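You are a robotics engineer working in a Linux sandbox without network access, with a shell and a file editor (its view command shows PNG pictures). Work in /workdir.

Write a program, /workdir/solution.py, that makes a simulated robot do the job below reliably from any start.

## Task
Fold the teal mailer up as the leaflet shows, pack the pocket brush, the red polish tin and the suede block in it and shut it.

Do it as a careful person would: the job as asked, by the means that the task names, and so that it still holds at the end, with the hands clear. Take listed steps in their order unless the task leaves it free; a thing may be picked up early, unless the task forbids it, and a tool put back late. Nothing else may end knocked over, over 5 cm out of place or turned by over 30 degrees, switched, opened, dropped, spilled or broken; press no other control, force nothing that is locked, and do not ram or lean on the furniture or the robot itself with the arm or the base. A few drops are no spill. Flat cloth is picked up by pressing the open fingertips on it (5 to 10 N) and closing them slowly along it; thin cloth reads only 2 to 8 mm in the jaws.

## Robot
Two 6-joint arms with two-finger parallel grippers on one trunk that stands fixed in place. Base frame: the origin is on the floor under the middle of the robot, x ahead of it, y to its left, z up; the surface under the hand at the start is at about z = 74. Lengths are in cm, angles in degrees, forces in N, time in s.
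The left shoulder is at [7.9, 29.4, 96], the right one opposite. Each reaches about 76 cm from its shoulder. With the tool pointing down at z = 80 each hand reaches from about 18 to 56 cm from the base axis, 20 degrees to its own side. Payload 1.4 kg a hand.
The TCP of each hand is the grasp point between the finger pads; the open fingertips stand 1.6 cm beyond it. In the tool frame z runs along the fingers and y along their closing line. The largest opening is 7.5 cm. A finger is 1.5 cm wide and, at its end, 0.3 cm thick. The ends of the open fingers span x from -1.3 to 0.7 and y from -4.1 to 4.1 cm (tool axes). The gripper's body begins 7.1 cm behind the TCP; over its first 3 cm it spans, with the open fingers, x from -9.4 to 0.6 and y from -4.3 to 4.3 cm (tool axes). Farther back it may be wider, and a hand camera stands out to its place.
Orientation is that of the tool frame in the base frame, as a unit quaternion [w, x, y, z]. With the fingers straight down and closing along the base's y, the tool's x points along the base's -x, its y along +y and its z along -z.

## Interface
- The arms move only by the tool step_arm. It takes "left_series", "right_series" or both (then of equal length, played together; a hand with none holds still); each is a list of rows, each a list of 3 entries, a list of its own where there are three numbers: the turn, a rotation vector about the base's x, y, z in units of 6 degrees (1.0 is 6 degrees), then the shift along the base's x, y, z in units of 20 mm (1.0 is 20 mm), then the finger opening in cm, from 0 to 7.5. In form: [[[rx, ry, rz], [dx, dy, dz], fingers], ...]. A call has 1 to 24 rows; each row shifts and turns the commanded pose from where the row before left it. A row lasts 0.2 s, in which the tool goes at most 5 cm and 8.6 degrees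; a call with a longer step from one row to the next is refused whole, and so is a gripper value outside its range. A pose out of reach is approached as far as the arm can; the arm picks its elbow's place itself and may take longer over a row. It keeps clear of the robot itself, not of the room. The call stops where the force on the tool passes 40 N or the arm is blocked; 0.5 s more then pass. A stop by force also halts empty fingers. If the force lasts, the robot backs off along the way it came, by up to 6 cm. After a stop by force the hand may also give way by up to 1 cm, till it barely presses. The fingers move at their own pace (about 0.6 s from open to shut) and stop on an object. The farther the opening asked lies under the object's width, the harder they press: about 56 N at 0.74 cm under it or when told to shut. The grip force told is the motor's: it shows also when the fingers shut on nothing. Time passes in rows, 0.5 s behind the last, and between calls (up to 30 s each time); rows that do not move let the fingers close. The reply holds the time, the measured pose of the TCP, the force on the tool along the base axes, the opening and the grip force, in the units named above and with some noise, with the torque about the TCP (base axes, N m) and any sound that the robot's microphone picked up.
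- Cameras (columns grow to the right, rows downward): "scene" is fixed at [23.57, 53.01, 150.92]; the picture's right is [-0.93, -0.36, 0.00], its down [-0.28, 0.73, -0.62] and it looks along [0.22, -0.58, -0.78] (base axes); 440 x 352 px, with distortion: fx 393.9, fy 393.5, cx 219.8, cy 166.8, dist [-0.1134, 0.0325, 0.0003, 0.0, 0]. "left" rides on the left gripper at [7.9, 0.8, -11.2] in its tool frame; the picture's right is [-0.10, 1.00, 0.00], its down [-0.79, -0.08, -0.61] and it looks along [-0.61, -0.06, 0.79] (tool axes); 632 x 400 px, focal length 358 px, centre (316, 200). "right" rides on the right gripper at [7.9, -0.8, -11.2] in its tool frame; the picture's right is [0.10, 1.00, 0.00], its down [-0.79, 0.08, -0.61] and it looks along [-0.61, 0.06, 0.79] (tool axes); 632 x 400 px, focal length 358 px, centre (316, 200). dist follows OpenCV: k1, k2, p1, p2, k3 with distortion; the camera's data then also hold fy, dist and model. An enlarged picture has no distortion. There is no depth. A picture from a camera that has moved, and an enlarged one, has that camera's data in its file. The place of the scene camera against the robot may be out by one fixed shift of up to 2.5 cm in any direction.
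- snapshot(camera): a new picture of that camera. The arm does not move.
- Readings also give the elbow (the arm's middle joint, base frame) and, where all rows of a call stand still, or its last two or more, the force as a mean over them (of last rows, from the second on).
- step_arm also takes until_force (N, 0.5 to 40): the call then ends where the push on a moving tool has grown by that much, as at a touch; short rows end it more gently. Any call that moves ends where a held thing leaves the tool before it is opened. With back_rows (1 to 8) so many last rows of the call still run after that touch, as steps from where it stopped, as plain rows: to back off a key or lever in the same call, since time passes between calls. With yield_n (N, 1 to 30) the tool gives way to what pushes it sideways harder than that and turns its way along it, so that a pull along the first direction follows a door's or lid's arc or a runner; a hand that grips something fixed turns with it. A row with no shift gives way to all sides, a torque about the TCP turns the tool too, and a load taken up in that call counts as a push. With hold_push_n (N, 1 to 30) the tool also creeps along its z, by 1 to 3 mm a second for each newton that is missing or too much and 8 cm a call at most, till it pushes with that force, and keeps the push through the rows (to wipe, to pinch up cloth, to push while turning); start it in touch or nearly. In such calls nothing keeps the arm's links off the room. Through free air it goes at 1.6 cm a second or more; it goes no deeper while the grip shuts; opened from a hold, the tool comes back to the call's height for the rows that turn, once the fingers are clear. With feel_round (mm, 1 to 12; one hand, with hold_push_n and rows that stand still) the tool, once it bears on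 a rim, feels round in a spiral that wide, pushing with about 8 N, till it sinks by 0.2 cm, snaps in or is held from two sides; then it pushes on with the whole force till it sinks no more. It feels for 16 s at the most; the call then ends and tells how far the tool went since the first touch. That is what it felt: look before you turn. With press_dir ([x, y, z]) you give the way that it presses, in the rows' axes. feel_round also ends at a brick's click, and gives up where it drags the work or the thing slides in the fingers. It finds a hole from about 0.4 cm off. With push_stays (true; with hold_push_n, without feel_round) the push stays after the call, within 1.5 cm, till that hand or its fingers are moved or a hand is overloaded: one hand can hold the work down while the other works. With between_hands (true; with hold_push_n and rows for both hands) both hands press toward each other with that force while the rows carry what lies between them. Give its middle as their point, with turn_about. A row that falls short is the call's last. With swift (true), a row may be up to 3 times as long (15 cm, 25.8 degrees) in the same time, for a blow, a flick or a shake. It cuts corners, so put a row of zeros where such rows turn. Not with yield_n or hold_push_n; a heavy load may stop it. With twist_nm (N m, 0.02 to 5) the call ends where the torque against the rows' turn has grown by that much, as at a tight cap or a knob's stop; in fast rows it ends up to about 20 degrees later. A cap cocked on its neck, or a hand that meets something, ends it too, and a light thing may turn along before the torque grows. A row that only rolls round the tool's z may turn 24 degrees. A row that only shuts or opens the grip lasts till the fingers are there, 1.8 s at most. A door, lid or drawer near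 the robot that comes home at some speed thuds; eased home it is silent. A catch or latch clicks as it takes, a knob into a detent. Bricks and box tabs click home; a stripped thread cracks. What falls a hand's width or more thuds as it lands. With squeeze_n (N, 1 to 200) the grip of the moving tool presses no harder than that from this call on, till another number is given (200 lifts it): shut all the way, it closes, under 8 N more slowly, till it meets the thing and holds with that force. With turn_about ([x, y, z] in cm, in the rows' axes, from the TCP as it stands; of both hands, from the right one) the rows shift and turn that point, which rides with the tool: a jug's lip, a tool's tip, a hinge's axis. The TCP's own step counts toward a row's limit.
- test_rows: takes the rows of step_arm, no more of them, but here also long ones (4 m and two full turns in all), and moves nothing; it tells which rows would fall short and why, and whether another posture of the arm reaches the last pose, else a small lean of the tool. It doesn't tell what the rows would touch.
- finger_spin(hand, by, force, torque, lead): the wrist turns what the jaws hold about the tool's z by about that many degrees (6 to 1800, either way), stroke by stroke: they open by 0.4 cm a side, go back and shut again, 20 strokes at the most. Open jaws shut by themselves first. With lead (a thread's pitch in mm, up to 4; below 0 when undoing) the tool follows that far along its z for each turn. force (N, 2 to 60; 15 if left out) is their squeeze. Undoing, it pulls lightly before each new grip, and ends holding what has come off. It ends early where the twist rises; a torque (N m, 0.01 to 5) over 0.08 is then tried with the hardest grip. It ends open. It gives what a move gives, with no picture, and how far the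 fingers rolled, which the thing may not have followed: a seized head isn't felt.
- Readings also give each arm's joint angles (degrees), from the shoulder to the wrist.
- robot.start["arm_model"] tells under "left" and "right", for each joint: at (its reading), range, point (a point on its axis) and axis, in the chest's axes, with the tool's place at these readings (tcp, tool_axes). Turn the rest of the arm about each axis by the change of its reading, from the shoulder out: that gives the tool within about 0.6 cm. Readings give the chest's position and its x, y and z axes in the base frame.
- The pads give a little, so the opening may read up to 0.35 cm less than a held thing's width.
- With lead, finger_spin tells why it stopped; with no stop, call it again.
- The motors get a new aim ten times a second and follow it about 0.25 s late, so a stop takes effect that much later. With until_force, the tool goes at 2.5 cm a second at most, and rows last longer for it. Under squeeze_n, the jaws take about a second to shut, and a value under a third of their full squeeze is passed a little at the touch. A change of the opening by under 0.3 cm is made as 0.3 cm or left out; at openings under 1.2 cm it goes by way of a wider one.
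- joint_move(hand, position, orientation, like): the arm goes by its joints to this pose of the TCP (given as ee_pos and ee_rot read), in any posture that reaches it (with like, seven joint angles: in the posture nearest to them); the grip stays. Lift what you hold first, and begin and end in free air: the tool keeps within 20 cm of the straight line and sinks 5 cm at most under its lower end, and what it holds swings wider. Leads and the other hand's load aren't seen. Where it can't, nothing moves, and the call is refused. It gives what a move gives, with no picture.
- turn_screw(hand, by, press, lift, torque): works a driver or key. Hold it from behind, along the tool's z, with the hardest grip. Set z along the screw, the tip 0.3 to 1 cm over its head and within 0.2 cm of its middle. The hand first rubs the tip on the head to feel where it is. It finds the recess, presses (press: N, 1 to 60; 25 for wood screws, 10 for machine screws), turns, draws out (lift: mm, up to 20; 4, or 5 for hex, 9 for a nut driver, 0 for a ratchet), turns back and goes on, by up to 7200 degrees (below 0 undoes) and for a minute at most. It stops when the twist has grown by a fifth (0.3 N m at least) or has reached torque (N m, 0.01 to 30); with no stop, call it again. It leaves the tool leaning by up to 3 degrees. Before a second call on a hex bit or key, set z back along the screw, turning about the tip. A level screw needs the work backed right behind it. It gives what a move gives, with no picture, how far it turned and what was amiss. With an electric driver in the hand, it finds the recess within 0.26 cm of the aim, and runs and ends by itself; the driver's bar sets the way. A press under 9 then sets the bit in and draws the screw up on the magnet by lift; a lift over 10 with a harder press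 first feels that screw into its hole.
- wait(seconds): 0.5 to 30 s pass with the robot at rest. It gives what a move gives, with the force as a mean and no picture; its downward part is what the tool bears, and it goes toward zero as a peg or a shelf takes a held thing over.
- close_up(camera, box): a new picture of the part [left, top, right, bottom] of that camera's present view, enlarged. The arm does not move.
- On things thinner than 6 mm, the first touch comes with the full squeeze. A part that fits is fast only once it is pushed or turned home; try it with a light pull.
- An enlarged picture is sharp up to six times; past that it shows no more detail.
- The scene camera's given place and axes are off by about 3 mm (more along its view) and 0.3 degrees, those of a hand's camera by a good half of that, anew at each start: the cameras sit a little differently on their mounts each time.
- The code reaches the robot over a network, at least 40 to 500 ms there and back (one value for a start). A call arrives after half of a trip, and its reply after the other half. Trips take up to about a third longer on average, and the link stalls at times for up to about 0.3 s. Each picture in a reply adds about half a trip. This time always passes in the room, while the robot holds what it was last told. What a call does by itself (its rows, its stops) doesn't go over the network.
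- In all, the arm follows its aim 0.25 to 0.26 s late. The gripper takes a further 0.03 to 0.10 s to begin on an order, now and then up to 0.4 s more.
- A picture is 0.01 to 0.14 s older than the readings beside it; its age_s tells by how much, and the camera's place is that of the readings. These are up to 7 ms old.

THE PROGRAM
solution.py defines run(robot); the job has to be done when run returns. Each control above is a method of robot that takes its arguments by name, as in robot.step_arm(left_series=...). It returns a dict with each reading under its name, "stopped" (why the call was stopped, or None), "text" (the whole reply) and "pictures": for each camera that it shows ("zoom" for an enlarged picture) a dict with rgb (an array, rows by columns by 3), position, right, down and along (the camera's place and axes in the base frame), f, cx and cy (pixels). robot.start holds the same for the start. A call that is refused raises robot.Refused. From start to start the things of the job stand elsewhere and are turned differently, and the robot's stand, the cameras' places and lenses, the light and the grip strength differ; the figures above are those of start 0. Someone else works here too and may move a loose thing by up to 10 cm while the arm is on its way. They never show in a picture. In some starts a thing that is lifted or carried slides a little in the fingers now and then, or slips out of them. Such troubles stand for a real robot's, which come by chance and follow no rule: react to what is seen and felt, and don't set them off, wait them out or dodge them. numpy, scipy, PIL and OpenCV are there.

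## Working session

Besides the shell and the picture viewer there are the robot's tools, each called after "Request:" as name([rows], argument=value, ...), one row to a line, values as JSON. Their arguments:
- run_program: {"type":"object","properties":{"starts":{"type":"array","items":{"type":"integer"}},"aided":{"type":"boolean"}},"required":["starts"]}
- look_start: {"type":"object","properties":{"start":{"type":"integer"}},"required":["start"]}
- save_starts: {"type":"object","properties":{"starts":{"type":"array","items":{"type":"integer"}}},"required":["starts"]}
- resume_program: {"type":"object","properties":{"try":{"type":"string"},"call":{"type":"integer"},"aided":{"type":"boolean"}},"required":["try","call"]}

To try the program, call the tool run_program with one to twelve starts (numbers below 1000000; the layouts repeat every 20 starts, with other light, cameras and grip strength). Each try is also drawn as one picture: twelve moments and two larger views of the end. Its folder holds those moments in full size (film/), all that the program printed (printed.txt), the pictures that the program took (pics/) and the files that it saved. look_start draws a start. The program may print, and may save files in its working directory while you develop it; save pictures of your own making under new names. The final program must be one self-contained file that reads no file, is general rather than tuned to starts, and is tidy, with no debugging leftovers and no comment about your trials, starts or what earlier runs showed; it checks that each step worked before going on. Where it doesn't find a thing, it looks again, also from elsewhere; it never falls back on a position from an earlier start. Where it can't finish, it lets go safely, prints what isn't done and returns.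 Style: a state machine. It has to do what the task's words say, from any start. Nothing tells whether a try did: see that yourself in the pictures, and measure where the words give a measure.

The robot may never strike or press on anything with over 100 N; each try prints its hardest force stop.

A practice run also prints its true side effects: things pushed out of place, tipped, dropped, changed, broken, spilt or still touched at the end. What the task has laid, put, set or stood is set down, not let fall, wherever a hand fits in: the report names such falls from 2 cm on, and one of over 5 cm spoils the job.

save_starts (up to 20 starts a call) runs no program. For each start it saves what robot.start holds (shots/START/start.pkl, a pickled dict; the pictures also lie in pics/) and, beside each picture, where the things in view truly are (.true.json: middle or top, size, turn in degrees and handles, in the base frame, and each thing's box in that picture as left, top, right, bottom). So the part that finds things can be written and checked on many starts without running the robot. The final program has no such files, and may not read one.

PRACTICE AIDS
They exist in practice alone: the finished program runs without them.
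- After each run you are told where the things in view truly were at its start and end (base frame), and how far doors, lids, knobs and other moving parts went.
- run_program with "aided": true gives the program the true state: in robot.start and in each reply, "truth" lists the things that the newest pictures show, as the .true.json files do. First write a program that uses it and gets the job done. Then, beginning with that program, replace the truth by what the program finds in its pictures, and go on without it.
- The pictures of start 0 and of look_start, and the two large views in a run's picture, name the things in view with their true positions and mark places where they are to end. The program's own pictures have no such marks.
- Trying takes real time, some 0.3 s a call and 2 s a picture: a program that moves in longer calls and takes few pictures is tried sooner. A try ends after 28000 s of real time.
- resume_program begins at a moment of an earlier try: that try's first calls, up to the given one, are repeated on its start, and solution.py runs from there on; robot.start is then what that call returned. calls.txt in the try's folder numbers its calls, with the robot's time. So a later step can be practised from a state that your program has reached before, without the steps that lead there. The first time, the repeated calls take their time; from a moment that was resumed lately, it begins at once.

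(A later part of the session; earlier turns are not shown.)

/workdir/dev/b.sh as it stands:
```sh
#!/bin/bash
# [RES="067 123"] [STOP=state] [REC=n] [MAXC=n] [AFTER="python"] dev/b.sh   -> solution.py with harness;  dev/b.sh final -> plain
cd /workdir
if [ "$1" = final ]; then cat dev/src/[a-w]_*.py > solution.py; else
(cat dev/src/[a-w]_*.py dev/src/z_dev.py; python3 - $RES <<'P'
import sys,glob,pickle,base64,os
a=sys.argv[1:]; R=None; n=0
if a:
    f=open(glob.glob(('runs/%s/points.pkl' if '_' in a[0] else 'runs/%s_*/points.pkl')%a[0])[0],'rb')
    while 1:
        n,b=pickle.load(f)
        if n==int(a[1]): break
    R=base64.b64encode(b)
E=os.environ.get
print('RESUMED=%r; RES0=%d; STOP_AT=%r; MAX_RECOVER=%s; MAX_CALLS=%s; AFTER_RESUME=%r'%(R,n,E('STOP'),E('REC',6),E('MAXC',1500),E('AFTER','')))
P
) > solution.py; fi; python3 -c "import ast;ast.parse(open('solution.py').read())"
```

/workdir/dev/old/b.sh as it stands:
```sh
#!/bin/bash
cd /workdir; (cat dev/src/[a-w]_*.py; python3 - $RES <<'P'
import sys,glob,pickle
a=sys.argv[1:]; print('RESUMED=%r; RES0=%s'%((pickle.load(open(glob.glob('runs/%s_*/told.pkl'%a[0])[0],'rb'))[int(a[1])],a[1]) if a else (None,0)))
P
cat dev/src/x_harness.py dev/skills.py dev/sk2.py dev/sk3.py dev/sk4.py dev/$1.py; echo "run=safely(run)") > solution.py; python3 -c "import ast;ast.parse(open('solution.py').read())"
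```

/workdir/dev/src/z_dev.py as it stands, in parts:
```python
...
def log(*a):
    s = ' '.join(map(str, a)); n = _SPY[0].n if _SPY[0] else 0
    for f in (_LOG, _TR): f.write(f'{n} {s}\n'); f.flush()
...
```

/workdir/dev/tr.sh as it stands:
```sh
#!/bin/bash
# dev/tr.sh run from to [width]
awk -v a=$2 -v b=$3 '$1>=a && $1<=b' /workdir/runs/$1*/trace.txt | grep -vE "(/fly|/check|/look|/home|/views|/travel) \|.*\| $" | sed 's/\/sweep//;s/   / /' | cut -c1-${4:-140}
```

```bash
cd /workdir; dev/tr.sh 081 194 400 120 | grep -vE "\| $|STATE" | sed 's/ F\[[^]]*\]//' | head -90
```

```text
195 hold_front:15/fly |r e[0 0.1 -0.5] g3.0 | M[44.4 1 0.1 15 0 ] B=93 L=10 LBE=-39 tin[60.6 -30.4 74.9 146 0 ]
196 hold_front:15/fly |l e[-0.1 0.3 -0.2] g3.6 | F=47
198 hold_front:18 |l e[0.2 0 -0.1] g0.1 | F=55
199 hold_front:20 |l e[0.1 -0.1 0 ] g0.1 | M[44.4 0.7 0.1 15 0 ] F=90
201 carry:6 |l e[0.5 -0.4 0.3] g0.1 | M[43.7 0.1 0.2 1 1 ] F=88
202 NOTE {'the left forearm leant on something, up to 5 N': ''}
202 hold_front:26 |l e[0.4 0 -0.1] g0.1 | B=82 L=22 T=3 RBE=-39
203 NOTE {'the left forearm leant on something, up to 4 N': ''}
204  saw hold_front:27/look [43.4 0 0.9] d[-0.3 -0.1 -0.1]  m51/0.81 0.2s
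205 NOTE {'the left forearm leant on something, up to 6 N': ''}
205 push_ear:4/fly |r e[-0.2 0.5 -0.2] g0.0 | brush[59 40.8 75 81 0 ]
206 NOTE {'the left forearm leant on something, up to 7 N': ''}
206 push_ear:5 |r e[0 0.3 -0.5] g0.0 | RBE=-11
207 NOTE {'the left forearm leant on something, up to 5 N': ''}
207 push_ear:6 |r e[-0.4 0.2 -0.5] g0.0 | RBE=21
208 NOTE {'the left forearm leant on something, up to 5 N': ''}
208 push_ear:6 |r e[-0.4 0.2 -0.8] g0.0 | RBE=58
209 NOTE {'the left forearm leant on something, up to 5 N': ''}
209 push_ear:6 |r e[-0.2 -0.1 -1 ] g0.0 | RBE=98
210 NOTE {'the left forearm leant on something, up to 5 N': ''}
210 push_ear:8 |r e[-0.2 0.1 -0.7] g0.0 | RBE=48
211 NOTE {'the left forearm leant on something, up to 5 N': ''}
212 NOTE {'the left forearm leant on something, up to 6 N': ''}
213 NOTE {'the left forearm leant on something, up to 5 N': ''}
213 push_ear:6 |r e[-0.4 0.3 -0.3] g0.0 | RBE=99
214 NOTE {'the left forearm leant on something, up to 5 N': ''}
214 push_ear:6 |r e[0.2 -0.2 -0.3] g0.0 | RBE=172 RW=-2
215 NOTE {'the left forearm leant on something, up to 5 N': ''}
215 push_ear:8 |r e[-0.1 0 -0.2] g0.0 | RBE=89
216 NOTE {'the left forearm leant on something, up to 6 N': ''}
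217  saw fold_ears:9/check [43.5 0.2 0.8] d[-0.3 0.1 -0.2] RBE=94(89) m56/0.83 0.7s
218 NOTE {'the left forearm leant on something, up to 5 N': ''}
219 NOTE {'the left forearm leant on something, up to 5 N': ''}
220 NOTE {'the left forearm leant on something, up to 5 N': ''}
220 push_ear:6 |r e[-0.1 0.3 -0.4] g0.0 | RFE=57
221 NOTE {'the left forearm leant on something, up to 5 N': ''}
221 push_ear:6 |r e[0 0.2 -0.3] g0.0 | RFE=100
222 NOTE {'the left forearm leant on something, up to 5 N': ''}
222 push_ear:6 |r e[-0.5 0.1 -0.5] g0.0 | RFE=167
223 NOTE {'the left forearm leant on something, up to 5 N': ''}
223 push_ear:8 |r e[-0.2 0.1 -0.4] g0.0 | RFE=86
224 NOTE {'the left forearm leant on something, up to 4 N': ''}
225  saw fold_ears:9/check [43.5 0.2 0.6] d[-0.3 0.1 -0.4] F=82(89) RFE=90(86) m70/0.90 0.2s
226 NOTE {'the left forearm leant on something, up to 4 N': ''}
226 slip_off:3 |l e[0.1 -0.1 0.2] g3.2 | M[43.7 0.4 0.1 0 0 ] F=48 B=86 L=11 T=1
229  saw hold_front:13/look [43.4 0.2 -0.6] d[-0.3 -0.2 -0.6] F=48(48) m94/0.82 0.5s
232 hold_front:18 |r e[0.1 0.2 -0.2] g0.1 | F=55
233 hold_front:20 |r e[0.1 0.4 -0.1] g0.1 | M[43.8 0.6 0.1 0 0 ] F=89
236  saw hold_front:27/look [43.4 0 -1 ] d[-0.4 -0.6 -1 ] RFE=90(86) m46/0.88 0.0s
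238 push_ear:5 |l e[-0.2 -0.1 -0.3] g0.0 | LBE=-10
239 push_ear:6 |l e[-0.4 -0.1 -0.2] g0.0 | LBE=24
240 push_ear:6 |l e[-0.3 -0.1 -0.2] g0.0 | LBE=60
241 push_ear:6 |l e[-0.1 0 -0.1] g0.0 | LBE=104
242 push_ear:8 |l e[-0.3 -0.1 -0.4] g0.0 | LBE=52
245 push_ear:6 |l e[-0.1 -0.2 0.2] g0.0 | LBE=96
246 push_ear:6 |l e[0.2 0.2 0.1] g0.0 | LBE=167
247 push_ear:8 |l e[0.1 0.1 0.2] g0.0 | LBE=86
248 fold_ears:9/check |l e[-0.2 -0.1 0.1] g7.5 | B=85
249  saw fold_ears:9/check [43.3 -0.1 -0.7] d[-0.5 -0.7 -0.7] LBE=91(86) RFE=90(86) m54/0.96 0.3s
252 push_ear:6 |l e[0 -0.2 -0.1] g0.0 | LFE=50
253 push_ear:6 |l e[0 0 -0] g0.0 | LFE=97
254 push_ear:6 |l e[-0.4 0 -0.2] g0.0 | LFE=171
255 push_ear:8 |l e[-0.1 0 -0.2] g0.0 | LFE=88
257  saw fold_ears:9/check [43.3 -0.1 -0.7] d[-0.5 -0.7 -0.7] LFE=92(88) LBE=91(86) RFE=90(86) m52/0.95 0.3s
259 NOTE {'the right forearm leant on something, up to 17 N': ''}
259 right_back_wall:4 |l e[-0.1 -0.1 -0.3] g0.0 | B=87
260 roll_wall:12/fly |l e[0.1 -0.1 0.1] g0.0 | L=9
262 roll_wall:14 |r e[0.1 0.1 -0.3] g0.1 | M[43.7 0.3 0.7 0 4 ] F=86 RO=2
263 roll_wall:15 |l e[-0.1 0.1 -0.2] g0.0 | M[43.8 0 0.7 -1 4 ] LO=4 LT=2 LI=2
264 roll_wall:16 |r e[-0.1 0 -0.3] g0.1 | M[43.8 0 0.1 -1 0 ] F=90 LO=8 LT=4 LI=4
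265 tilt_front:1 |r e[-0.1 0 -0.3] g0.1 | F=77
266 roll_wall:19 |l e[-0.1 -0.8 0.7] g0.0 | LO=22 LT=11 LI=10
267 roll_wall:30 |l e[-0.1 -0.3 0.3] g0.0 | LO=40 LT=6 LI=5
268 roll_wall:30 |l e[-0.1 -0.2 0.1] g0.0 | LO=68
269 roll_wall:30 |l e[0 0 -0] g0.0 | LO=87 LBE=89
270 tilt_front:1 |r e[0 -0.1 -0.3] g0.1 | F=90
271 roll_wall:39 |l e[-0.1 0 0 ] g7.5 | LO=75 LBE=87
272 roll_wall:42 |l e[-0.4 0.4 -0.5] g7.5 | LO=90 LT=99 LI=54 LFE=90 LBE=90
274 lock_wall:6 |l e[0.2 -0.6 0.2] g1.6 | B=85 LT=91 LI=76
275 lock_wall:10 |l e[0.2 -0.2 0.2] g0.6 | LT=72 LI=108
276 lock_wall:13 |l e[-0.1 -0.2 0 ] g0.6 | LT=76 LI=104
277 lock_wall:14 |l e[0 -0.2 0 ] g0.6 | LT=82 LI=98
280 NOTE {'heard': 'click'}
280 lock_wall:20 |l e[-0.2 -0.2 -0.3] g0.0 | LT=95 LI=85
281 lock_side_walls:20/check |l e[-0.1 -0.1 0.1] g7.5 | L=7
284  saw lock_side_walls:20/check [43.6 -0.5 -1.3] d[-0.3 -0.5 -0.3] LI=90(85) RFE=90(86) m94/0.97 0.1s
285 slip_off:3 |r e[-0.2 0 -0.3] g3.2 | M[43.6 0 0.1 -1 0 ] B=88 L=8
288 hold_wall:13 |l e[0.2 -0.4 0 ] g0.6 | M[43.6 -0.7 0.1 -1 0 ]
291  saw hold_wall:15/look [43.2 -0.7 -1.3] d[-0.4 0 -0.3] LT=90(96) LI=90(85) m62/0.81 0.2s
294 roll_wall:14 |l e[-0.3 0.1 -0.3] g0.6 | M[43 -0.2 0.8 -1 3 ]
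```

```bash
cd /workdir; REC=5 dev/b.sh
```

```text
(no output)
```

Request:
run_program(starts=[1,6,7,10,11,12], aided=true)

```text
start 1: the program ran to its end; ended at 896 s after 442 calls; force stops 0; side effects: none; picture: runs/082_start1/film.png
truly, at the start (base frame, cm): teal mailer middle [43.2, -2.6, 74.1], turned -100.0 degrees; pocket brush middle [62.7, 31.4, 75.0], turned 105.0 degrees; teal mailer inside top [43.6, -2.7, 74.2], turned -100.0 degrees; red polish tin middle [57.3, -35.2, 74.9], turned -175.0 degrees; suede block middle [68.3, -20.0, 74.9], turned -95.0 degrees; teal mailer right inner wall middle [40.3, -18.7, 74.1], turned to -0.0 degrees (shut 90.0, open 0.0); teal mailer right wall top middle [40.8, -16.0, 74.1], turned to -0.0 degrees (shut 90.0, open 0.0); teal mailer left front ear middle [37.8, 8.4, 74.1], turned to -0.0 degrees (shut 90.0, open 0.0); teal mailer right front ear middle [34.2, -11.1, 74.1], turned to -0.0 degrees (shut 90.0, open 0.0); teal mailer right outer wall middle [41.3, -13.2, 74.1], turned to -0.0 degrees (shut 90.0, open 0.0); teal mailer front wall middle [35.9, -1.3, 74.1], turned to 0.0 degrees (shut 90.0, open 0.0); teal mailer left outer wall middle [45.1, 7.9, 74.1], turned to -0.0 degrees (shut 90.0, open 0.0); teal mailer left wall top middle [45.6, 10.7, 74.1], turned to -0.0 degrees (shut 90.0, open 0.0); teal mailer right back ear middle [48.6, -13.7, 74.1], turned to 0.0 degrees (shut 90.0, open 0.0); teal mailer left inner wall middle [46.1, 13.4, 74.1], turned to -0.0 degrees (shut 90.0, open 0.0); teal mailer left back ear middle [52.1, 5.8, 74.1], turned to 0.0 degrees (shut 90.0, open 0.0)
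truly, at the end (base frame, cm): teal mailer middle [43.6, 0.0, 74.1], turned -90.0 degrees; pocket brush middle [43.7, 4.9, 75.2], turned 89.0 degrees; teal mailer inside top [44.0, 0.0, 74.2], turned -90.0 degrees; red polish tin middle [44.4, -0.7, 75.1], turned -117.0 degrees; suede block middle [68.3, -20.0, 74.9], turned -95.0 degrees; teal mailer right lid wing middle [48.5, -9.1, 84.2], turned to 1.1 degrees (shut 90.0, open 0.0); teal mailer right back ear middle [46.4, -7.8, 76.6], turned to 89.4 degrees (shut 90.0, open 0.0); teal mailer right wall top middle [43.6, -7.9, 79.3], turned to 94.4 degrees (shut 90.0, open 0.0); teal mailer right outer wall middle [43.6, -8.1, 76.7], turned to 89.5 degrees (shut 90.0, open 0.0); leaflet middle [84.8, -3.1, 87.3], turned -91.0 degrees; teal mailer right inner wall middle [43.6, -7.6, 76.7], turned to 84.8 degrees (shut 90.0, open 0.0); teal mailer lid middle [48.6, 0.0, 84.0], turned to 0.4 degrees (shut 90.0, open 0.0); teal mailer back wall middle [48.5, 0.0, 76.7], turned to 89.3 degrees (shut 90.0, open 0.0); teal mailer tuck flap middle [48.6, 0.0, 91.1], turned to -0.8 degrees (shut 90.0, open 0.0); teal mailer right front ear middle [40.8, -7.8, 76.6], turned to 89.4 degrees (shut 90.0, open 0.0); teal mailer left lid wing middle [48.6, 9.2, 84.2], turned to -0.6 degrees (shut 90.0, open 0.0)
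truly, parts that move: teal mailer right inner wall turns from 90 (shut) to 0 (open) degrees: -0 at the start, -0 to 106.7 on the way, 84.8 at the end; teal mailer right wall top turns from 90 (shut) to 0 (open) degrees: -0 at the start, -0 to 103.4 on the way, 94.4 at the end; teal mailer left front ear turns from 90 (shut) to 0 (open) degrees: -0 at the start, -0 to 167.7 on the way, 89.4 at the end; teal mailer right front ear turns from 90 (shut) to 0 (open) degrees: -0 at the start, -0 to 170 on the way, 89.4 at the end; teal mailer right outer wall turns from 90 (shut) to 0 (open) degrees: -0 at the start, -0 to 90.5 on the way, 89.5 at the end; teal mailer front wall turns from 90 (shut) to 0 (open) degrees: 0 at the start, 0 to 90.7 on the way, 89.3 at the end; teal mailer left outer wall turns from 90 (shut) to 0 (open) degrees: -0 at the start, -0 to 90.5 on the way, 89.5 at the end; teal mailer left wall top turns from 90 (shut) to 0 (open) degrees: -0 at the start, -0 to 103.5 on the way, 95.2 at the end

start 6: the program ran to its end; ended at 1115 s after 548 calls; force stops 0; side effects: none; picture: runs/082_start6/film.png
truly, at the start (base frame, cm): teal mailer middle [33.6, 7.0, 74.1], turned -150.0 degrees; pocket brush middle [40.5, 40.7, 75.0], turned 95.0 degrees; teal mailer inside top [33.8, 6.7, 74.2], turned -150.0 degrees; red polish tin middle [40.3, -29.8, 74.9], turned -51.0 degrees; suede block middle [42.9, -21.3, 74.9], turned 6.0 degrees; teal mailer left front ear middle [38.5, 18.3, 74.1], turned to -0.0 degrees (shut 90.0, open 0.0); teal mailer front wall middle [29.9, 13.5, 74.1], turned to 0.0 degrees (shut 90.0, open 0.0); teal mailer left outer wall middle [42.8, 12.4, 74.1], turned to -0.0 degrees (shut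 90.0, open 0.0); teal mailer left wall top middle [45.3, 13.8, 74.1], turned to -0.0 degrees (shut 90.0, open 0.0); teal mailer left inner wall middle [47.7, 15.2, 74.1], turned to -0.0 degrees (shut 90.0, open 0.0); teal mailer right lid wing middle [33.1, -10.4, 74.1], turned to 0.0 degrees (shut 90.0, open 0.0); teal mailer left back ear middle [45.8, 5.7, 74.1], turned to 0.0 degrees (shut 90.0, open 0.0); teal mailer right back ear middle [28.6, -4.2, 74.1], turned to 0.0 degrees (shut 90.0, open 0.0); teal mailer back wall middle [37.3, 0.6, 74.1], turned to -0.0 degrees (shut 90.0, open 0.0); teal mailer right front ear middle [21.3, 8.4, 74.1], turned to -0.0 degrees (shut 90.0, open 0.0); teal mailer lid middle [41.0, -5.8, 74.1], turned to -0.0 degrees (shut 90.0, open 0.0)
truly, at the end (base frame, cm): teal mailer middle [36.5, -0.4, 74.1], turned -86.0 degrees; pocket brush middle [36.9, 4.2, 75.2], turned 94.0 degrees; teal mailer inside top [36.9, -0.4, 74.2], turned -86.0 degrees; red polish tin middle [37.2, -1.6, 75.1], turned 113.0 degrees; suede block middle [35.9, -2.0, 76.9], turned -84.0 degrees; teal mailer right wall top middle [37.0, -8.3, 79.3], turned to 93.2 degrees (shut 90.0, open 0.0); teal mailer right front ear middle [34.2, -8.4, 76.5], turned to 89.4 degrees (shut 90.0, open 0.0); teal mailer right inner wall middle [37.0, -8.0, 76.7], turned to 86.0 degrees (shut 90.0, open 0.0); teal mailer right outer wall middle [37.0, -8.5, 76.7], turned to 89.5 degrees (shut 90.0, open 0.0); teal mailer right lid wing middle [41.1, -9.3, 84.1], turned to 6.8 degrees (shut 90.0, open 0.0); teal mailer front wall middle [31.6, -0.7, 76.7], turned to 89.5 degrees (shut 90.0, open 0.0); teal mailer lid middle [40.8, -0.1, 84.0], turned to 4.5 degrees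 (shut 90.0, open 0.0); teal mailer tuck flap middle [40.1, -0.2, 91.0], turned to -0.3 degrees (shut 90.0, open 0.0); teal mailer back wall middle [41.3, -0.1, 76.7], turned to 91.0 degrees (shut 90.0, open 0.0); teal mailer left wall top middle [36.0, 7.4, 79.3], turned to 94.9 degrees (shut 90.0, open 0.0); teal mailer left inner wall middle [36.0, 7.2, 76.7], turned to 84.3 degrees (shut 90.0, open 0.0)
truly, parts that move: teal mailer left front ear turns from 90 (shut) to 0 (open) degrees: -0 at the start, -0 to 166.4 on the way, 89.4 at the end; teal mailer front wall turns from 90 (shut) to 0 (open) degrees: 0 at the start, 0 to 91 on the way, 89.5 at the end; teal mailer left outer wall turns from 90 (shut) to 0 (open) degrees: -0 at the start, -0 to 90.5 on the way, 89.5 at the end; teal mailer left wall top turns from 90 (shut) to 0 (open) degrees: -0 at the start, -0 to 103.5 on the way, 94.9 at the end; teal mailer left inner wall turns from 90 (shut) to 0 (open) degrees: -0 at the start, -0 to 107.6 on the way, 84.3 at the end; teal mailer right lid wing turns from 90 (shut) to 0 (open) degrees: 0 at the start, -0.4 to 19.2 on the way, 6.8 at the end; teal mailer left back ear turns from 90 (shut) to 0 (open) degrees: 0 at the start, -47.6 to 171.1 on the way, 89.4 at the end; teal mailer right back ear turns from 90 (shut) to 0 (open) degrees: 0 at the start, -47.7 to 168.8 on the way, 89.4 at the end

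start 7: the program ran to its end; ended at 1219 s after 580 calls; force stops 0; side effects: care box right side is still touched; care box right inner is still touched; picture: runs/082_start7/film.png
truly, at the start (base frame, cm): teal mailer middle [32.3, 11.1, 74.1], turned -73.0 degrees; pocket brush middle [59.0, 40.8, 75.0], turned -9.0 degrees; teal mailer inside top [32.7, 11.2, 74.2], turned -73.0 degrees; red polish tin middle [42.6, -21.5, 74.9], turned -23.0 degrees; suede block middle [41.9, -13.3, 74.9], turned -69.0 degrees; teal mailer left outer wall middle [29.2, 21.4, 74.1], turned to -0.0 degrees (shut 90.0, open 0.0); teal mailer left back ear middle [36.4, 22.7, 74.1], turned to 0.0 degrees (shut 90.0, open 0.0); teal mailer left wall top middle [28.4, 24.1, 74.1], turned to -0.0 degrees (shut 90.0, open 0.0); teal mailer right inner wall middle [37.0, -4.5, 74.1], turned to -0.0 degrees (shut 90.0, open 0.0); teal mailer left inner wall middle [27.6, 26.7, 74.1], turned to -0.0 degrees (shut 90.0, open 0.0); teal mailer right wall top middle [36.2, -1.8, 74.1], turned to -0.0 degrees (shut 90.0, open 0.0); teal mailer right front ear middle [28.2, -0.5, 74.1], turned to -0.0 degrees (shut 90.0, open 0.0); teal mailer right outer wall middle [35.4, 0.9, 74.1], turned to -0.0 degrees (shut 90.0, open 0.0); teal mailer left front ear middle [22.5, 18.5, 74.1], turned to -0.0 degrees (shut 90.0, open 0.0); teal mailer back wall middle [39.5, 13.3, 74.1], turned to -0.0 degrees (shut 90.0, open 0.0); teal mailer left lid wing middle [44.0, 24.2, 74.1], turned to 0.0 degrees (shut 90.0, open 0.0)
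truly, at the end (base frame, cm): teal mailer middle [32.5, -0.8, 74.1], turned -61.0 degrees; pocket brush middle [31.3, 2.7, 75.2], turned -55.0 degrees; teal mailer inside top [32.8, -0.6, 74.2], turned -61.0 degrees; red polish tin middle [34.5, -0.7, 75.1], turned 149.0 degrees; suede block middle [35.4, -5.6, 75.1], turned -58.0 degrees; teal mailer right inner wall middle [36.2, -7.5, 76.7], turned to 87.4 degrees (shut 90.0, open 0.0); teal mailer right outer wall middle [36.4, -7.9, 76.7], turned to 89.6 degrees (shut 90.0, open 0.0); teal mailer right wall top middle [36.3, -7.7, 79.3], turned to 93.2 degrees (shut 90.0, open 0.0); teal mailer right front ear middle [33.9, -9.0, 76.5], turned to 89.4 degrees (shut 90.0, open 0.0); teal mailer right back ear middle [38.7, -6.3, 76.5], turned to 89.4 degrees (shut 90.0, open 0.0); teal mailer left lid wing middle [31.8, 9.3, 84.1], turned to 1.4 degrees (shut 90.0, open 0.0); teal mailer right lid wing middle [40.6, -6.8, 84.1], turned to 6.4 degrees (shut 90.0, open 0.0); teal mailer front wall middle [28.2, -3.2, 76.7], turned to 89.5 degrees (shut 90.0, open 0.0); teal mailer back wall middle [36.7, 1.5, 76.7], turned to 90.6 degrees (shut 90.0, open 0.0); teal mailer left wall top middle [28.6, 6.1, 79.3], turned to 94.0 degrees (shut 90.0, open 0.0); teal mailer lid middle [36.3, 1.3, 84.0], turned to 4.6 degrees (shut 90.0, open 0.0)
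truly, parts that move: teal mailer left outer wall turns from 90 (shut) to 0 (open) degrees: -0 at the start, -0 to 90.4 on the way, 89.5 at the end; teal mailer left back ear turns from 90 (shut) to 0 (open) degrees: 0 at the start, -50.9 to 168.4 on the way, 89.4 at the end; teal mailer left wall top turns from 90 (shut) to 0 (open) degrees: -0 at the start, -0 to 95.9 on the way, 94 at the end; teal mailer right inner wall turns from 90 (shut) to 0 (open) degrees: -0 at the start, -0.1 to 108 on the way, 87.4 at the end; teal mailer left inner wall turns from 90 (shut) to 0 (open) degrees: -0 at the start, -0 to 107.3 on the way, 85.2 at the end; teal mailer right wall top turns from 90 (shut) to 0 (open) degrees: -0 at the start, -0 to 103.4 on the way, 93.2 at the end; teal mailer right front ear turns from 90 (shut) to 0 (open) degrees: -0 at the start, -0 to 167.4 on the way, 89.4 at the end; teal mailer right outer wall turns from 90 (shut) to 0 (open) degrees: -0 at the start, -0 to 90.5 on the way, 89.6 at the end

start 10: the program ran to its end; ended at 1189 s after 587 calls; force stops 0; side effects: care box right side is still touched; care box right inner is still touched; picture: runs/082_start10/film.png
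truly, at the start (base frame, cm): teal mailer middle [44.6, -6.1, 74.1], turned -74.0 degrees; pocket brush middle [51.3, 19.0, 75.0], turned -58.0 degrees; teal mailer inside top [45.0, -6.0, 74.2], turned -74.0 degrees; red polish tin middle [61.0, -32.0, 74.9], turned -29.0 degrees; suede block middle [64.1, -4.0, 75.1], turned 22.0 degrees; teal mailer right front ear middle [40.3, -17.6, 74.1], turned to -0.0 degrees (shut 90.0, open 0.0); teal mailer front wall middle [37.5, -8.1, 74.1], turned to -0.0 degrees (shut 90.0, open 0.0); teal mailer left front ear middle [34.9, 1.5, 74.1], turned to -0.0 degrees (shut 90.0, open 0.0); teal mailer left inner wall middle [40.1, 9.6, 74.1], turned to -0.0 degrees (shut 90.0, open 0.0); teal mailer left wall top middle [40.9, 6.9, 74.1], turned to -0.0 degrees (shut 90.0, open 0.0); teal mailer left outer wall middle [41.7, 4.2, 74.1], turned to -0.0 degrees (shut 90.0, open 0.0); teal mailer right outer wall middle [47.5, -16.3, 74.1], turned to 0.0 degrees (shut 90.0, open 0.0); teal mailer right wall top middle [48.3, -19.1, 74.1], turned to 0.0 degrees (shut 90.0, open 0.0); teal mailer right inner wall middle [49.1, -21.7, 74.1], turned to 0.0 degrees (shut 90.0, open 0.0); teal mailer left back ear middle [48.9, 5.5, 74.1], turned to 0.0 degrees (shut 90.0, open 0.0); teal mailer right back ear middle [54.3, -13.6, 74.1], turned to 0.0 degrees (shut 90.0, open 0.0)
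truly, at the end (base frame, cm): teal mailer middle [31.7, -0.1, 74.1], turned -59.0 degrees; pocket brush middle [30.4, 3.4, 75.2], turned -52.0 degrees; teal mailer inside top [32.1, 0.1, 74.2], turned -59.0 degrees; red polish tin middle [34.1, -1.4, 75.1], turned 68.0 degrees; suede block middle [33.7, -2.2, 76.9], turned -55.0 degrees; teal mailer right outer wall middle [35.9, -7.0, 76.7], turned to 89.6 degrees (shut 90.0, open 0.0); teal mailer right inner wall middle [35.7, -6.6, 76.7], turned to 84.5 degrees (shut 90.0, open 0.0); teal mailer right wall top middle [35.8, -6.8, 79.3], turned to 96.0 degrees (shut 90.0, open 0.0); teal mailer right front ear middle [33.4, -8.3, 76.5], turned to 89.4 degrees (shut 90.0, open 0.0); teal mailer left lid wing middle [30.8, 10.1, 84.2], turned to 1.4 degrees (shut 90.0, open 0.0); teal mailer right lid wing middle [40.2, -5.6, 84.2], turned to 5.7 degrees (shut 90.0, open 0.0); teal mailer front wall middle [27.6, -2.6, 76.7], turned to 90.0 degrees (shut 90.0, open 0.0); teal mailer back wall middle [35.8, 2.4, 76.7], turned to 90.8 degrees (shut 90.0, open 0.0); teal mailer left wall top middle [27.6, 6.6, 79.3], turned to 93.9 degrees (shut 90.0, open 0.0); teal mailer lid middle [35.6, 2.3, 84.0], turned to 1.5 degrees (shut 90.0, open 0.0); teal mailer left outer wall middle [27.5, 6.8, 76.7], turned to 89.5 degrees (shut 90.0, open 0.0)
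truly, parts that move: teal mailer right front ear turns from 90 (shut) to 0 (open) degrees: -0 at the start, -0 to 168.6 on the way, 89.4 at the end; teal mailer front wall turns from 90 (shut) to 0 (open) degrees: -0 at the start, -0 to 90.8 on the way, 90 at the end; teal mailer left front ear turns from 90 (shut) to 0 (open) degrees: -0 at the start, -0 to 164 on the way, 89.4 at the end; teal mailer left inner wall turns from 90 (shut) to 0 (open) degrees: -0 at the start, -0 to 108.5 on the way, 85.3 at the end; teal mailer left wall top turns from 90 (shut) to 0 (open) degrees: -0 at the start, -0 to 96.1 on the way, 93.9 at the end; teal mailer left outer wall turns from 90 (shut) to 0 (open) degrees: -0 at the start, -0 to 90.5 on the way, 89.5 at the end; teal mailer right outer wall turns from 90 (shut) to 0 (open) degrees: 0 at the start, 0 to 90.5 on the way, 89.6 at the end; teal mailer right wall top turns from 90 (shut) to 0 (open) degrees: 0 at the start, 0 to 103.5 on the way, 96 at the end

start 11: the program ran to its end; ended at 1104 s after 585 calls; force stops 0; side effects: care box left dust is still touched; picture: runs/082_start11/film.png
truly, at the start (base frame, cm): teal mailer middle [32.3, 2.1, 74.1], turned -106.0 degrees; pocket brush middle [47.3, 23.9, 75.0], turned 109.0 degrees; teal mailer inside top [32.7, 2.0, 74.2], turned -106.0 degrees; red polish tin middle [51.2, -19.6, 74.9], turned 28.0 degrees; suede block middle [47.0, -28.6, 74.9], turned -136.0 degrees; teal mailer left outer wall middle [35.3, 12.4, 74.1], turned to -0.0 degrees (shut 90.0, open 0.0); teal mailer left front ear middle [28.1, 13.7, 74.1], turned to -0.0 degrees (shut 90.0, open 0.0); teal mailer left wall top middle [36.1, 15.1, 74.1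], turned to -0.0 degrees (shut 90.0, open 0.0); teal mailer left inner wall middle [36.8, 17.8, 74.1], turned to -0.0 degrees (shut 90.0, open 0.0); teal mailer front wall middle [25.2, 4.2, 74.1], turned to 0.0 degrees (shut 90.0, open 0.0); teal mailer left back ear middle [42.1, 9.7, 74.1], turned to 0.0 degrees (shut 90.0, open 0.0); teal mailer right inner wall middle [27.8, -13.5, 74.1], turned to -0.0 degrees (shut 90.0, open 0.0); teal mailer right wall top middle [28.6, -10.9, 74.1], turned to -0.0 degrees (shut 90.0, open 0.0); teal mailer back wall middle [39.5, 0.1, 74.1], turned to -0.0 degrees (shut 90.0, open 0.0); teal mailer right back ear middle [36.6, -9.4, 74.1], turned to 0.0 degrees (shut 90.0, open 0.0); teal mailer right outer wall middle [29.4, -8.1, 74.1], turned to -0.0 degrees (shut 90.0, open 0.0)
truly, at the end (base frame, cm): teal mailer middle [38.0, -0.8, 74.1], turned -86.0 degrees; pocket brush middle [38.2, 3.8, 75.2], turned 95.0 degrees; teal mailer inside top [38.4, -0.8, 74.2], turned -86.0 degrees; red polish tin middle [38.3, -0.7, 75.1], turned 176.0 degrees; suede block middle [38.0, -5.9, 75.1], turned -86.0 degrees; teal mailer left lid wing middle [41.1, 8.6, 84.1], turned to 5.8 degrees (shut 90.0, open 0.0); teal mailer lid middle [42.0, -0.5, 84.0], turned to 7.8 degrees (shut 90.0, open 0.0); teal mailer right front ear middle [35.9, -8.9, 76.5], turned to 89.4 degrees (shut 90.0, open 0.0); teal mailer right wall top middle [38.7, -8.6, 79.3], turned to 93.6 degrees (shut 90.0, open 0.0); teal mailer right inner wall middle [38.6, -8.4, 76.7], turned to 85.6 degrees (shut 90.0, open 0.0); teal mailer right outer wall middle [38.7, -8.9, 76.7], turned to 89.5 degrees (shut 90.0, open 0.0); teal mailer left wall top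 middle [37.4, 7.1, 79.3], turned to 94.6 degrees (shut 90.0, open 0.0); teal mailer tuck flap middle [40.9, -0.6, 90.9], turned to 0.1 degrees (shut 90.0, open 0.0); teal mailer front wall middle [33.2, -1.2, 76.7], turned to 89.5 degrees (shut 90.0, open 0.0); teal mailer right lid wing middle [42.5, -9.6, 84.1], turned to 5.8 degrees (shut 90.0, open 0.0); teal mailer left inner wall middle [37.5, 6.8, 76.7], turned to 84.6 degrees (shut 90.0, open 0.0)
truly, parts that move: teal mailer left outer wall turns from 90 (shut) to 0 (open) degrees: -0 at the start, -0.1 to 90.5 on the way, 89.5 at the end; teal mailer left front ear turns from 90 (shut) to 0 (open) degrees: -0 at the start, -0 to 167.9 on the way, 89.4 at the end; teal mailer left wall top turns from 90 (shut) to 0 (open) degrees: -0 at the start, -0.3 to 103.5 on the way, 94.6 at the end; teal mailer left inner wall turns from 90 (shut) to 0 (open) degrees: -0 at the start, -0 to 108.3 on the way, 84.6 at the end; teal mailer front wall turns from 90 (shut) to 0 (open) degrees: 0 at the start, 0 to 90.9 on the way, 89.5 at the end; teal mailer left back ear turns from 90 (shut) to 0 (open) degrees: 0 at the start, -45.1 to 169.1 on the way, 89.4 at the end; teal mailer right inner wall turns from 90 (shut) to 0 (open) degrees: -0 at the start, -0 to 106.9 on the way, 85.6 at the end; teal mailer right wall top turns from 90 (shut) to 0 (open) degrees: -0 at the start, -0 to 100.5 on the way, 93.6 at the end

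start 12: the program ran to its end; ended at 987 s after 513 calls; force stops 0; side effects: none; picture: runs/082_start12/film.png
truly, at the start (base frame, cm): teal mailer middle [27.0, 1.5, 74.1], turned -78.0 degrees; pocket brush middle [47.6, 36.6, 75.0], turned 73.0 degrees; teal mailer inside top [27.4, 1.6, 74.2], turned -78.0 degrees; red polish tin middle [34.4, -26.0, 74.9], turned 99.0 degrees; suede block middle [57.8, -7.2, 74.9], turned 106.0 degrees; teal mailer right wall top middle [29.9, -11.7, 74.1], turned to -0.0 degrees (shut 90.0, open 0.0); teal mailer right outer wall middle [29.3, -8.9, 74.1], turned to -0.0 degrees (shut 90.0, open 0.0); teal mailer right inner wall middle [30.5, -14.4, 74.1], turned to -0.0 degrees (shut 90.0, open 0.0); teal mailer left lid wing middle [39.7, 13.6, 74.1], turned to 0.0 degrees (shut 90.0, open 0.0); teal mailer left back ear middle [32.1, 12.7, 74.1], turned to 0.0 degrees (shut 90.0, open 0.0); teal mailer right back ear middle [36.2, -6.7, 74.1], turned to 0.0 degrees (shut 90.0, open 0.0); teal mailer right front ear middle [22.0, -9.7, 74.1], turned to -0.0 degrees (shut 90.0, open 0.0); teal mailer left wall top middle [24.2, 14.7, 74.1], turned to -0.0 degrees (shut 90.0, open 0.0); teal mailer left outer wall middle [24.8, 12.0, 74.1], turned to -0.0 degrees (shut 90.0, open 0.0); teal mailer left inner wall middle [23.6, 17.4, 74.1], turned to -0.0 degrees (shut 90.0, open 0.0); teal mailer right lid wing middle [43.5, -4.3, 74.1], turned to 0.0 degrees (shut 90.0, open 0.0)
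truly, at the end (base frame, cm): teal mailer middle [38.1, 0.0, 74.1], turned -78.0 degrees; pocket brush middle [37.8, 4.8, 75.2], turned 100.0 degrees; teal mailer inside top [38.5, 0.1, 74.2], turned -78.0 degrees; red polish tin middle [38.7, -0.4, 75.1], turned -97.0 degrees; suede block middle [39.2, -5.3, 75.1], turned 104.0 degrees; teal mailer left wall top middle [36.5, 7.7, 79.3], turned to 91.4 degrees (shut 90.0, open 0.0); teal mailer left inner wall middle [36.6, 7.5, 76.8], turned to 87.8 degrees (shut 90.0, open 0.0); teal mailer left outer wall middle [36.5, 8.0, 76.7], turned to 89.5 degrees (shut 90.0, open 0.0); teal mailer front wall middle [33.4, -1.0, 76.7], turned to 89.4 degrees (shut 90.0, open 0.0); teal mailer left lid wing middle [40.3, 9.8, 84.1], turned to 1.4 degrees (shut 90.0, open 0.0); teal mailer lid middle [42.2, 0.9, 84.0], turned to 6.4 degrees (shut 90.0, open 0.0); teal mailer back wall middle [42.8, 1.0, 76.7], turned to 91.0 degrees (shut 90.0, open 0.0); teal mailer tuck flap middle [41.4, 0.7, 91.0], turned to -1.1 degrees (shut 90.0, open 0.0); teal mailer right wall top middle [39.8, -7.7, 79.3], turned to 92.5 degrees (shut 90.0, open 0.0); teal mailer right inner wall middle [39.7, -7.4, 76.8], turned to 86.7 degrees (shut 90.0, open 0.0); teal mailer right outer wall middle [39.8, -7.9, 76.7], turned to 89.5 degrees (shut 90.0, open 0.0)
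truly, parts that move: teal mailer right wall top turns from 90 (shut) to 0 (open) degrees: -0 at the start, -0.1 to 103.3 on the way, 92.5 at the end; teal mailer right outer wall turns from 90 (shut) to 0 (open) degrees: -0 at the start, -0 to 90.5 on the way, 89.5 at the end; teal mailer right inner wall turns from 90 (shut) to 0 (open) degrees: -0 at the start, -0 to 105.8 on the way, 86.7 at the end; teal mailer left lid wing turns from 90 (shut) to 0 (open) degrees: 0 at the start, 0 to 4.8 on the way, 1.4 at the end; teal mailer left back ear turns from 90 (shut) to 0 (open) degrees: 0 at the start, -61.6 to 171.8 on the way, 89.4 at the end; teal mailer right back ear turns from 90 (shut) to 0 (open) degrees: 0 at the start, -61.6 to 172 on the way, 89.4 at the end; teal mailer right front ear turns from 90 (shut) to 0 (open) degrees: -0 at the start, -0 to 167.8 on the way, 89.4 at the end; teal mailer left wall top turns from 90 (shut) to 0 (open) degrees: -0 at the start, -10.9 to 103.1 on the way, 91.4 at the end
```

```bash
cd /workdir; cat > dev/sum.sh <<'E'
#!/bin/bash
for d in /workdir/runs/$1*; do echo "== $(basename $d) leant:$(grep -c leant $d/log.txt)"; grep -E "SETBACK|GIVEUP|CRASH|DONE|MISS" $d/log.txt | sed "s/; the commanded pose is now the measured one//;s/'//g" | cut -c1-170 | head -${2:-7}; done
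E
chmod +x dev/sum.sh; dev/sum.sh 082
```

```text
== 082_start1 leant:0
51 SETBACK stopped in row 24 (right hand): the arm was blocked (hand on something outside) [turn_blank, shove_blank, play, halt]
368 SETBACK the suede block has been moved [pack_things, pack, pick_up]
388 SETBACK the suede block has been moved [pack_things, pack, pick_up]
405 SETBACK the suede block has been moved [pack_things, pack, pick_up]
425 SETBACK the suede block has been moved [pack_things, pack, pick_up]
442 SETBACK the suede block has been moved [pack_things, pack, pick_up]
== 082_start10 leant:0
91 SETBACK the suede block is not in sight [clear_way, locate]
484 SETBACK the left hand does not reach [32. 15. 87.] [fold_flaps, pinch_wing, fly, travel, joints_near]
493 SETBACK row 17 (row 17: the arm would meet the robots body; short by 0.6 cm and 0.0 degrees) [fold_flaps, hold_lid, hold_wall, fly, travel, play, halt]
504 SETBACK row 17 (row 17: the arm would meet the robots body; short by 0.5 cm and 0.0 degrees) [fold_flaps, hold_lid, hold_wall, fly, travel, play, halt]
515 SETBACK row 17 (row 17: the arm would meet the robots body; short by 0.5 cm and 0.0 degrees) [fold_flaps, hold_lid, hold_wall, fly, travel, play, halt]
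587 SETBACK the left hand does not reach [33. 11. 85.] [set_wings, pinch_wing, go, move, line, joints_near]
== 082_start11 leant:0
460 SETBACK the left hand does not reach [39.  8. 85.] [fold_flaps, pinch_wing, go, move, line, joints_near]
471 SETBACK row 11 (row 11: the arm would meet the robots body; short by 2.5 cm and 5.0 degrees) [fold_flaps, hold_lid, hold_wall, fly, travel, play, halt]
482 SETBACK row 11 (row 11: the arm would meet the robots body; short by 2.3 cm and 5.0 degrees) [fold_flaps, hold_lid, hold_wall, fly, travel, play, halt]
493 SETBACK row 11 (row 11: the arm would meet the robots body; short by 2.4 cm and 5.0 degrees) [fold_flaps, hold_lid, hold_wall, fly, travel, play, halt]
504 SETBACK row 11 (row 11: the arm would meet the robots body; short by 2.4 cm and 5.0 degrees) [fold_flaps, hold_lid, hold_wall, fly, travel, play, halt]
585 SETBACK row 11 (row 11: the arm would meet the robots body; short by 0.7 cm and 0.0 degrees) [set_wings, free_hands, release, slip_off, go, move, play, halt]
== 082_start12 leant:23
432 SETBACK the fingers missed the suede block [pack_things, put_aside, pick_up]
471 SETBACK the left hand does not reach [41. 17. 87.] [fold_flaps, pinch_wing, fly, travel, joints_near]
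480 SETBACK row 11 (row 11: the arm would meet the robots body; short by 0.7 cm and 2.0 degrees) [fold_flaps, hold_lid, hold_wall, fly, travel, play, halt]
491 SETBACK row 11 (row 11: the arm would meet the robots body; short by 0.9 cm and 2.0 degrees) [fold_flaps, hold_lid, hold_wall, fly, travel, play, halt]
502 SETBACK row 11 (row 11: the arm would meet the robots body; short by 1.3 cm and 3.0 degrees) [fold_flaps, hold_lid, hold_wall, fly, travel, play, halt]
513 SETBACK row 11 (row 11: the arm would meet the robots body; short by 0.5 cm and 1.0 degrees) [fold_flaps, hold_lid, hold_wall, fly, travel, play, halt]
== 082_start6 leant:0
439 SETBACK the left hand does not reach [39.  9. 85.] [fold_flaps, pinch_wing, go, move, line, joints_near]
450 SETBACK row 10 (row 10: the arm would meet the robots body; short by 0.4 cm and 1.0 degrees) [fold_flaps, hold_lid, hold_wall, fly, travel, play, halt]
461 SETBACK row 11 (row 11: the arm would meet the robots body; short by 2.7 cm and 6.0 degrees) [fold_flaps, hold_lid, hold_wall, fly, travel, play, halt]
472 SETBACK row 11 (row 11: the arm would meet the robots body; short by 2.6 cm and 5.0 degrees) [fold_flaps, hold_lid, hold_wall, fly, travel, play, halt]
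483 SETBACK row 11 (row 11: the arm would meet the robots body; short by 2.6 cm and 6.0 degrees) [fold_flaps, hold_lid, hold_wall, fly, travel, play, halt]
548 SETBACK row 10 (row 10: the arm would meet the robots body; short by 0.6 cm and 3.0 degrees) [set_wings, hold_wall, fly, travel, play, halt]
== 082_start7 leant:0
456 SETBACK the left hand does not reach [32. 14. 87.] [fold_flaps, pinch_wing, fly, travel, joints_near]
465 SETBACK row 16 (row 16: the arm would meet the robots body; short by 1.1 cm and 0.0 degrees) [fold_flaps, hold_lid, hold_wall, fly, travel, play, halt]
476 SETBACK row 17 (row 17: the arm would meet the robots body; short by 0.9 cm and 0.0 degrees) [fold_flaps, hold_lid, hold_wall, fly, travel, play, halt]
487 SETBACK row 17 (row 17: the arm would meet the robots body; short by 0.9 cm and 0.0 degrees) [fold_flaps, hold_lid, hold_wall, fly, travel, play, halt]
559 SETBACK the left hand does not reach [33. 11. 85.] [set_wings, pinch_wing, go, move, line, joints_near]
580 SETBACK the left hand does not reach [33. 11. 85.] [set_wings, pinch_wing, go, move, line, joints_near]
```

```bash
cd /workdir; n=$(grep -m1 "STATE fold_flaps" runs/082_start11/log.txt | cut -d' ' -f1); dev/tr.sh 082_start11 $n 461 150 | sed 's/ brush.*//;s/ tin\[.*//'; for s in 6 7 10 12; do echo -n "$s: "; grep -E "M\[" runs/082_start$s/trace.txt | grep -E "hold_wall|slip_off|pinch_wing|hold_lid|roll_wall" | sed -E 's/^([0-9]+) +([a-z_]+:[0-9]+).*(M\[[^]]*\]).*/\1 \2 \3/' | tail -n +4 | head -12 | tr '\n' ';'; echo; done
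```

```text
430  saw views_into_box:6 [43.1 0.5 361.3] d[-1.5 0.9 0.3] LT=90(96) RT=90(94) RI=90(85) m52/0.93 0.0s
430  saw views_into_box:14 [43.1 0.5 361.2] d[-1.5 0.9 0.2] LT=90(96) RT=90(94) RI=90(85) m94/0.87 0.0s
430  inspect_box
430 STATE fold_flaps t=786 
433 hold_wall:13 |l e[0.2 -0.2 -0.1] F[3 -1 -4] g0.6 | M[44.6 -0.9 0.1 1 0 ]
434 hold_wall:14 |l e[-0.1 -0.4 -0.5] F[2 0 -13] g0.6 | 
436  saw hold_wall:15/look [43.1 -0.1 361 ] d[-1.5 0.8 1 ] LT=90(96) LI=90(84) RT=90(94) RI=90(85) m58/0.83 0.2s
438 pinch_wing:14 |r e[-0.3 -0.1 -0.4] F[-1 0 0] g3.3 | 
439 pinch_wing:16 |r e[0.8 -0.5 0.5] F[-1 5 -2] g3.3 | M[44.5 -0.9 0.2 -1 1 ] L=15 RW=16 block[43.9 -6 75.3 -1 1 ]
440 pinch_wing:17 |r e[1 -0.6 0.6] F[-2 3 -2] g3.3 | RW=13
441 pinch_wing:20 |r e[0.2 -0.6 -0.1] F[0 2 -0] g0.0 | L=3 RW=6
442 slip_off:1 |l e[-0.1 0 -0.2] F[-1 0 1] g2.5 | 
443 hold_lid:8 |r e[-0.5 -1.3 -2.9] F[0 1 -2] g0.0 | M[44 -0.9 0.1 -4 0 ] B=91
445  saw hold_lid:9/look [42.5 0 356.5] d[-1.5 0.9 0.5] L=6(4) RT=90(94) RI=90(85) RW=172(6) m52/0.71 0.5s
448 pinch_wing:14 |l e[-0.1 -0.2 -0.2] F[1 -1 -1] g3.3 | 
449 pinch_wing:16 |l e[-0.1 -0.6 0.1] F[2 -1 -1] g3.3 | M[41.8 -1.2 0.1 7 0 ] L=5 LW=3
450 pinch_wing:17 |l e[0.2 -0.3 0.3] F[0 -1 -1] g3.3 | 
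451 pinch_wing:20 |l e[0.1 0 0.1] F[0 1 0] g0.0 | 
452 slip_off:1 |l e[0 -0.1 0 ] F[2 -2 -1] g6.2 | M[39.9 -1.4 0.1 18 0 ]
453 slip_off:3 |l e[0 -0.1 -0.1] F[-1 2 1] g6.2 | 
457  saw fold_flaps:19/check [38.2 -0.4 378.6] d[-1.6 1 0.6] LW=1 RT=90(94) RI=90(85) RW=172(6) m88/0.82 1.7s
457 STATE fold_flaps t=845 
460 pinch_wing:14 |l e[-0.1 -0.1 -0.1] F[0 0 -1] g3.3 | 
460 SETBACK the left hand does not reach [39.  8. 85.] ['fold_flaps', 'pinch_wing', 'go', 'move', 'line', 'joints_near']
460 STATE fold_flaps t=856 upset
461 clear_hands:11 |l e[-0.1 -0.1 -0.1] F[0 0 -1] g3.3 | 
6: 298 slip_off:3 M[43.6 0 0.1 0 0 ];307 roll_wall:14 M[43.3 0 1.2 1 3 ];309 roll_wall:16 M[43.4 0 0.1 1 0 ];412 hold_wall:13 M[43.4 -0.2 0.1 0 0 ];418 pinch_wing:16 M[43.3 -0.2 0.3 -1 1 ];419 pinch_wing:17 M[43.2 -0.2 0.1 -1 0 ];427 pinch_wing:14 M[43 -0.2 0.1 -2 0 ];428 pinch_wing:16 M[40.7 -0.7 0.1 8 0 ];431 slip_off:1 M[39 -1 0.1 18 0 ];432 slip_off:3 M[38.8 -0.9 0.1 19 0 ];443 slip_off:1 M[36.5 -0.4 0.1 4 0 ];
7: 265 roll_wall:16 M[44.1 0 0.1 -1 0 ];286 slip_off:3 M[43.8 0 0.1 -1 0 ];289 hold_wall:13 M[43.7 -0.4 0.1 -1 0 ];295 roll_wall:14 M[43.3 -0.1 1 -1 3 ];297 roll_wall:16 M[43.5 0.2 0.1 -1 0 ];420 hold_wall:13 M[43.6 -0.1 0.1 -1 0 ];430 hold_lid:8 M[43.2 0 0.1 -4 0 ];436 pinch_wing:16 M[40.9 -0.5 0.1 6 0 ];437 pinch_wing:17 M[40.7 -0.5 0.1 7 0 ];439 slip_off:1 M[39.1 -0.7 0.1 16 0 ];448 pinch_wing:16 M[37.4 -1.9 0.1 26 0 ];451 slip_off:1 M[35.8 -2.7 0.1 38 0 ];
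10: 343 roll_wall:14 M[42.5 0.3 0.9 0 3 ];345 roll_wall:16 M[42.8 0.4 0.1 0 0 ];449 hold_wall:13 M[42.9 0.1 0.1 -1 0 ];459 hold_lid:8 M[42 0.2 0.1 -8 0 ];464 pinch_wing:16 M[40.2 -0.1 0.1 3 0 ];467 slip_off:1 M[38.4 -0.3 0.1 14 0 ];468 slip_off:3 M[38.2 -0.3 0.1 15 0 ];476 pinch_wing:16 M[36.7 -1.1 0.1 25 0 ];479 slip_off:1 M[35 -1.9 0.1 38 0 ];486 slip_off:1 M[31.8 -0.1 0.1 32 0 ];
12: 275 roll_wall:15 M[43.1 0.6 0.7 0 4 ];276 roll_wall:16 M[43.2 0.5 0.1 0 0 ];282 roll_wall:30 M[43.4 0.3 0.2 -2 1 ];315 hold_wall:13 M[43 0.3 0.1 0 0 ];321 roll_wall:14 M[42.6 0.5 1.2 0 3 ];323 roll_wall:16 M[42.8 0.8 0.1 0 0 ];458 hold_lid:8 M[44.2 0.9 0.1 5 0 ];463 pinch_wing:16 M[42.3 0.3 0.1 16 0 ];464 pinch_wing:17 M[42.1 0.2 0.1 16 0 ];466 slip_off:1 M[40.4 -0.3 0.1 26 0 ];473 slip_off:1 M[38.2 0.1 0.1 12 0 ];
```

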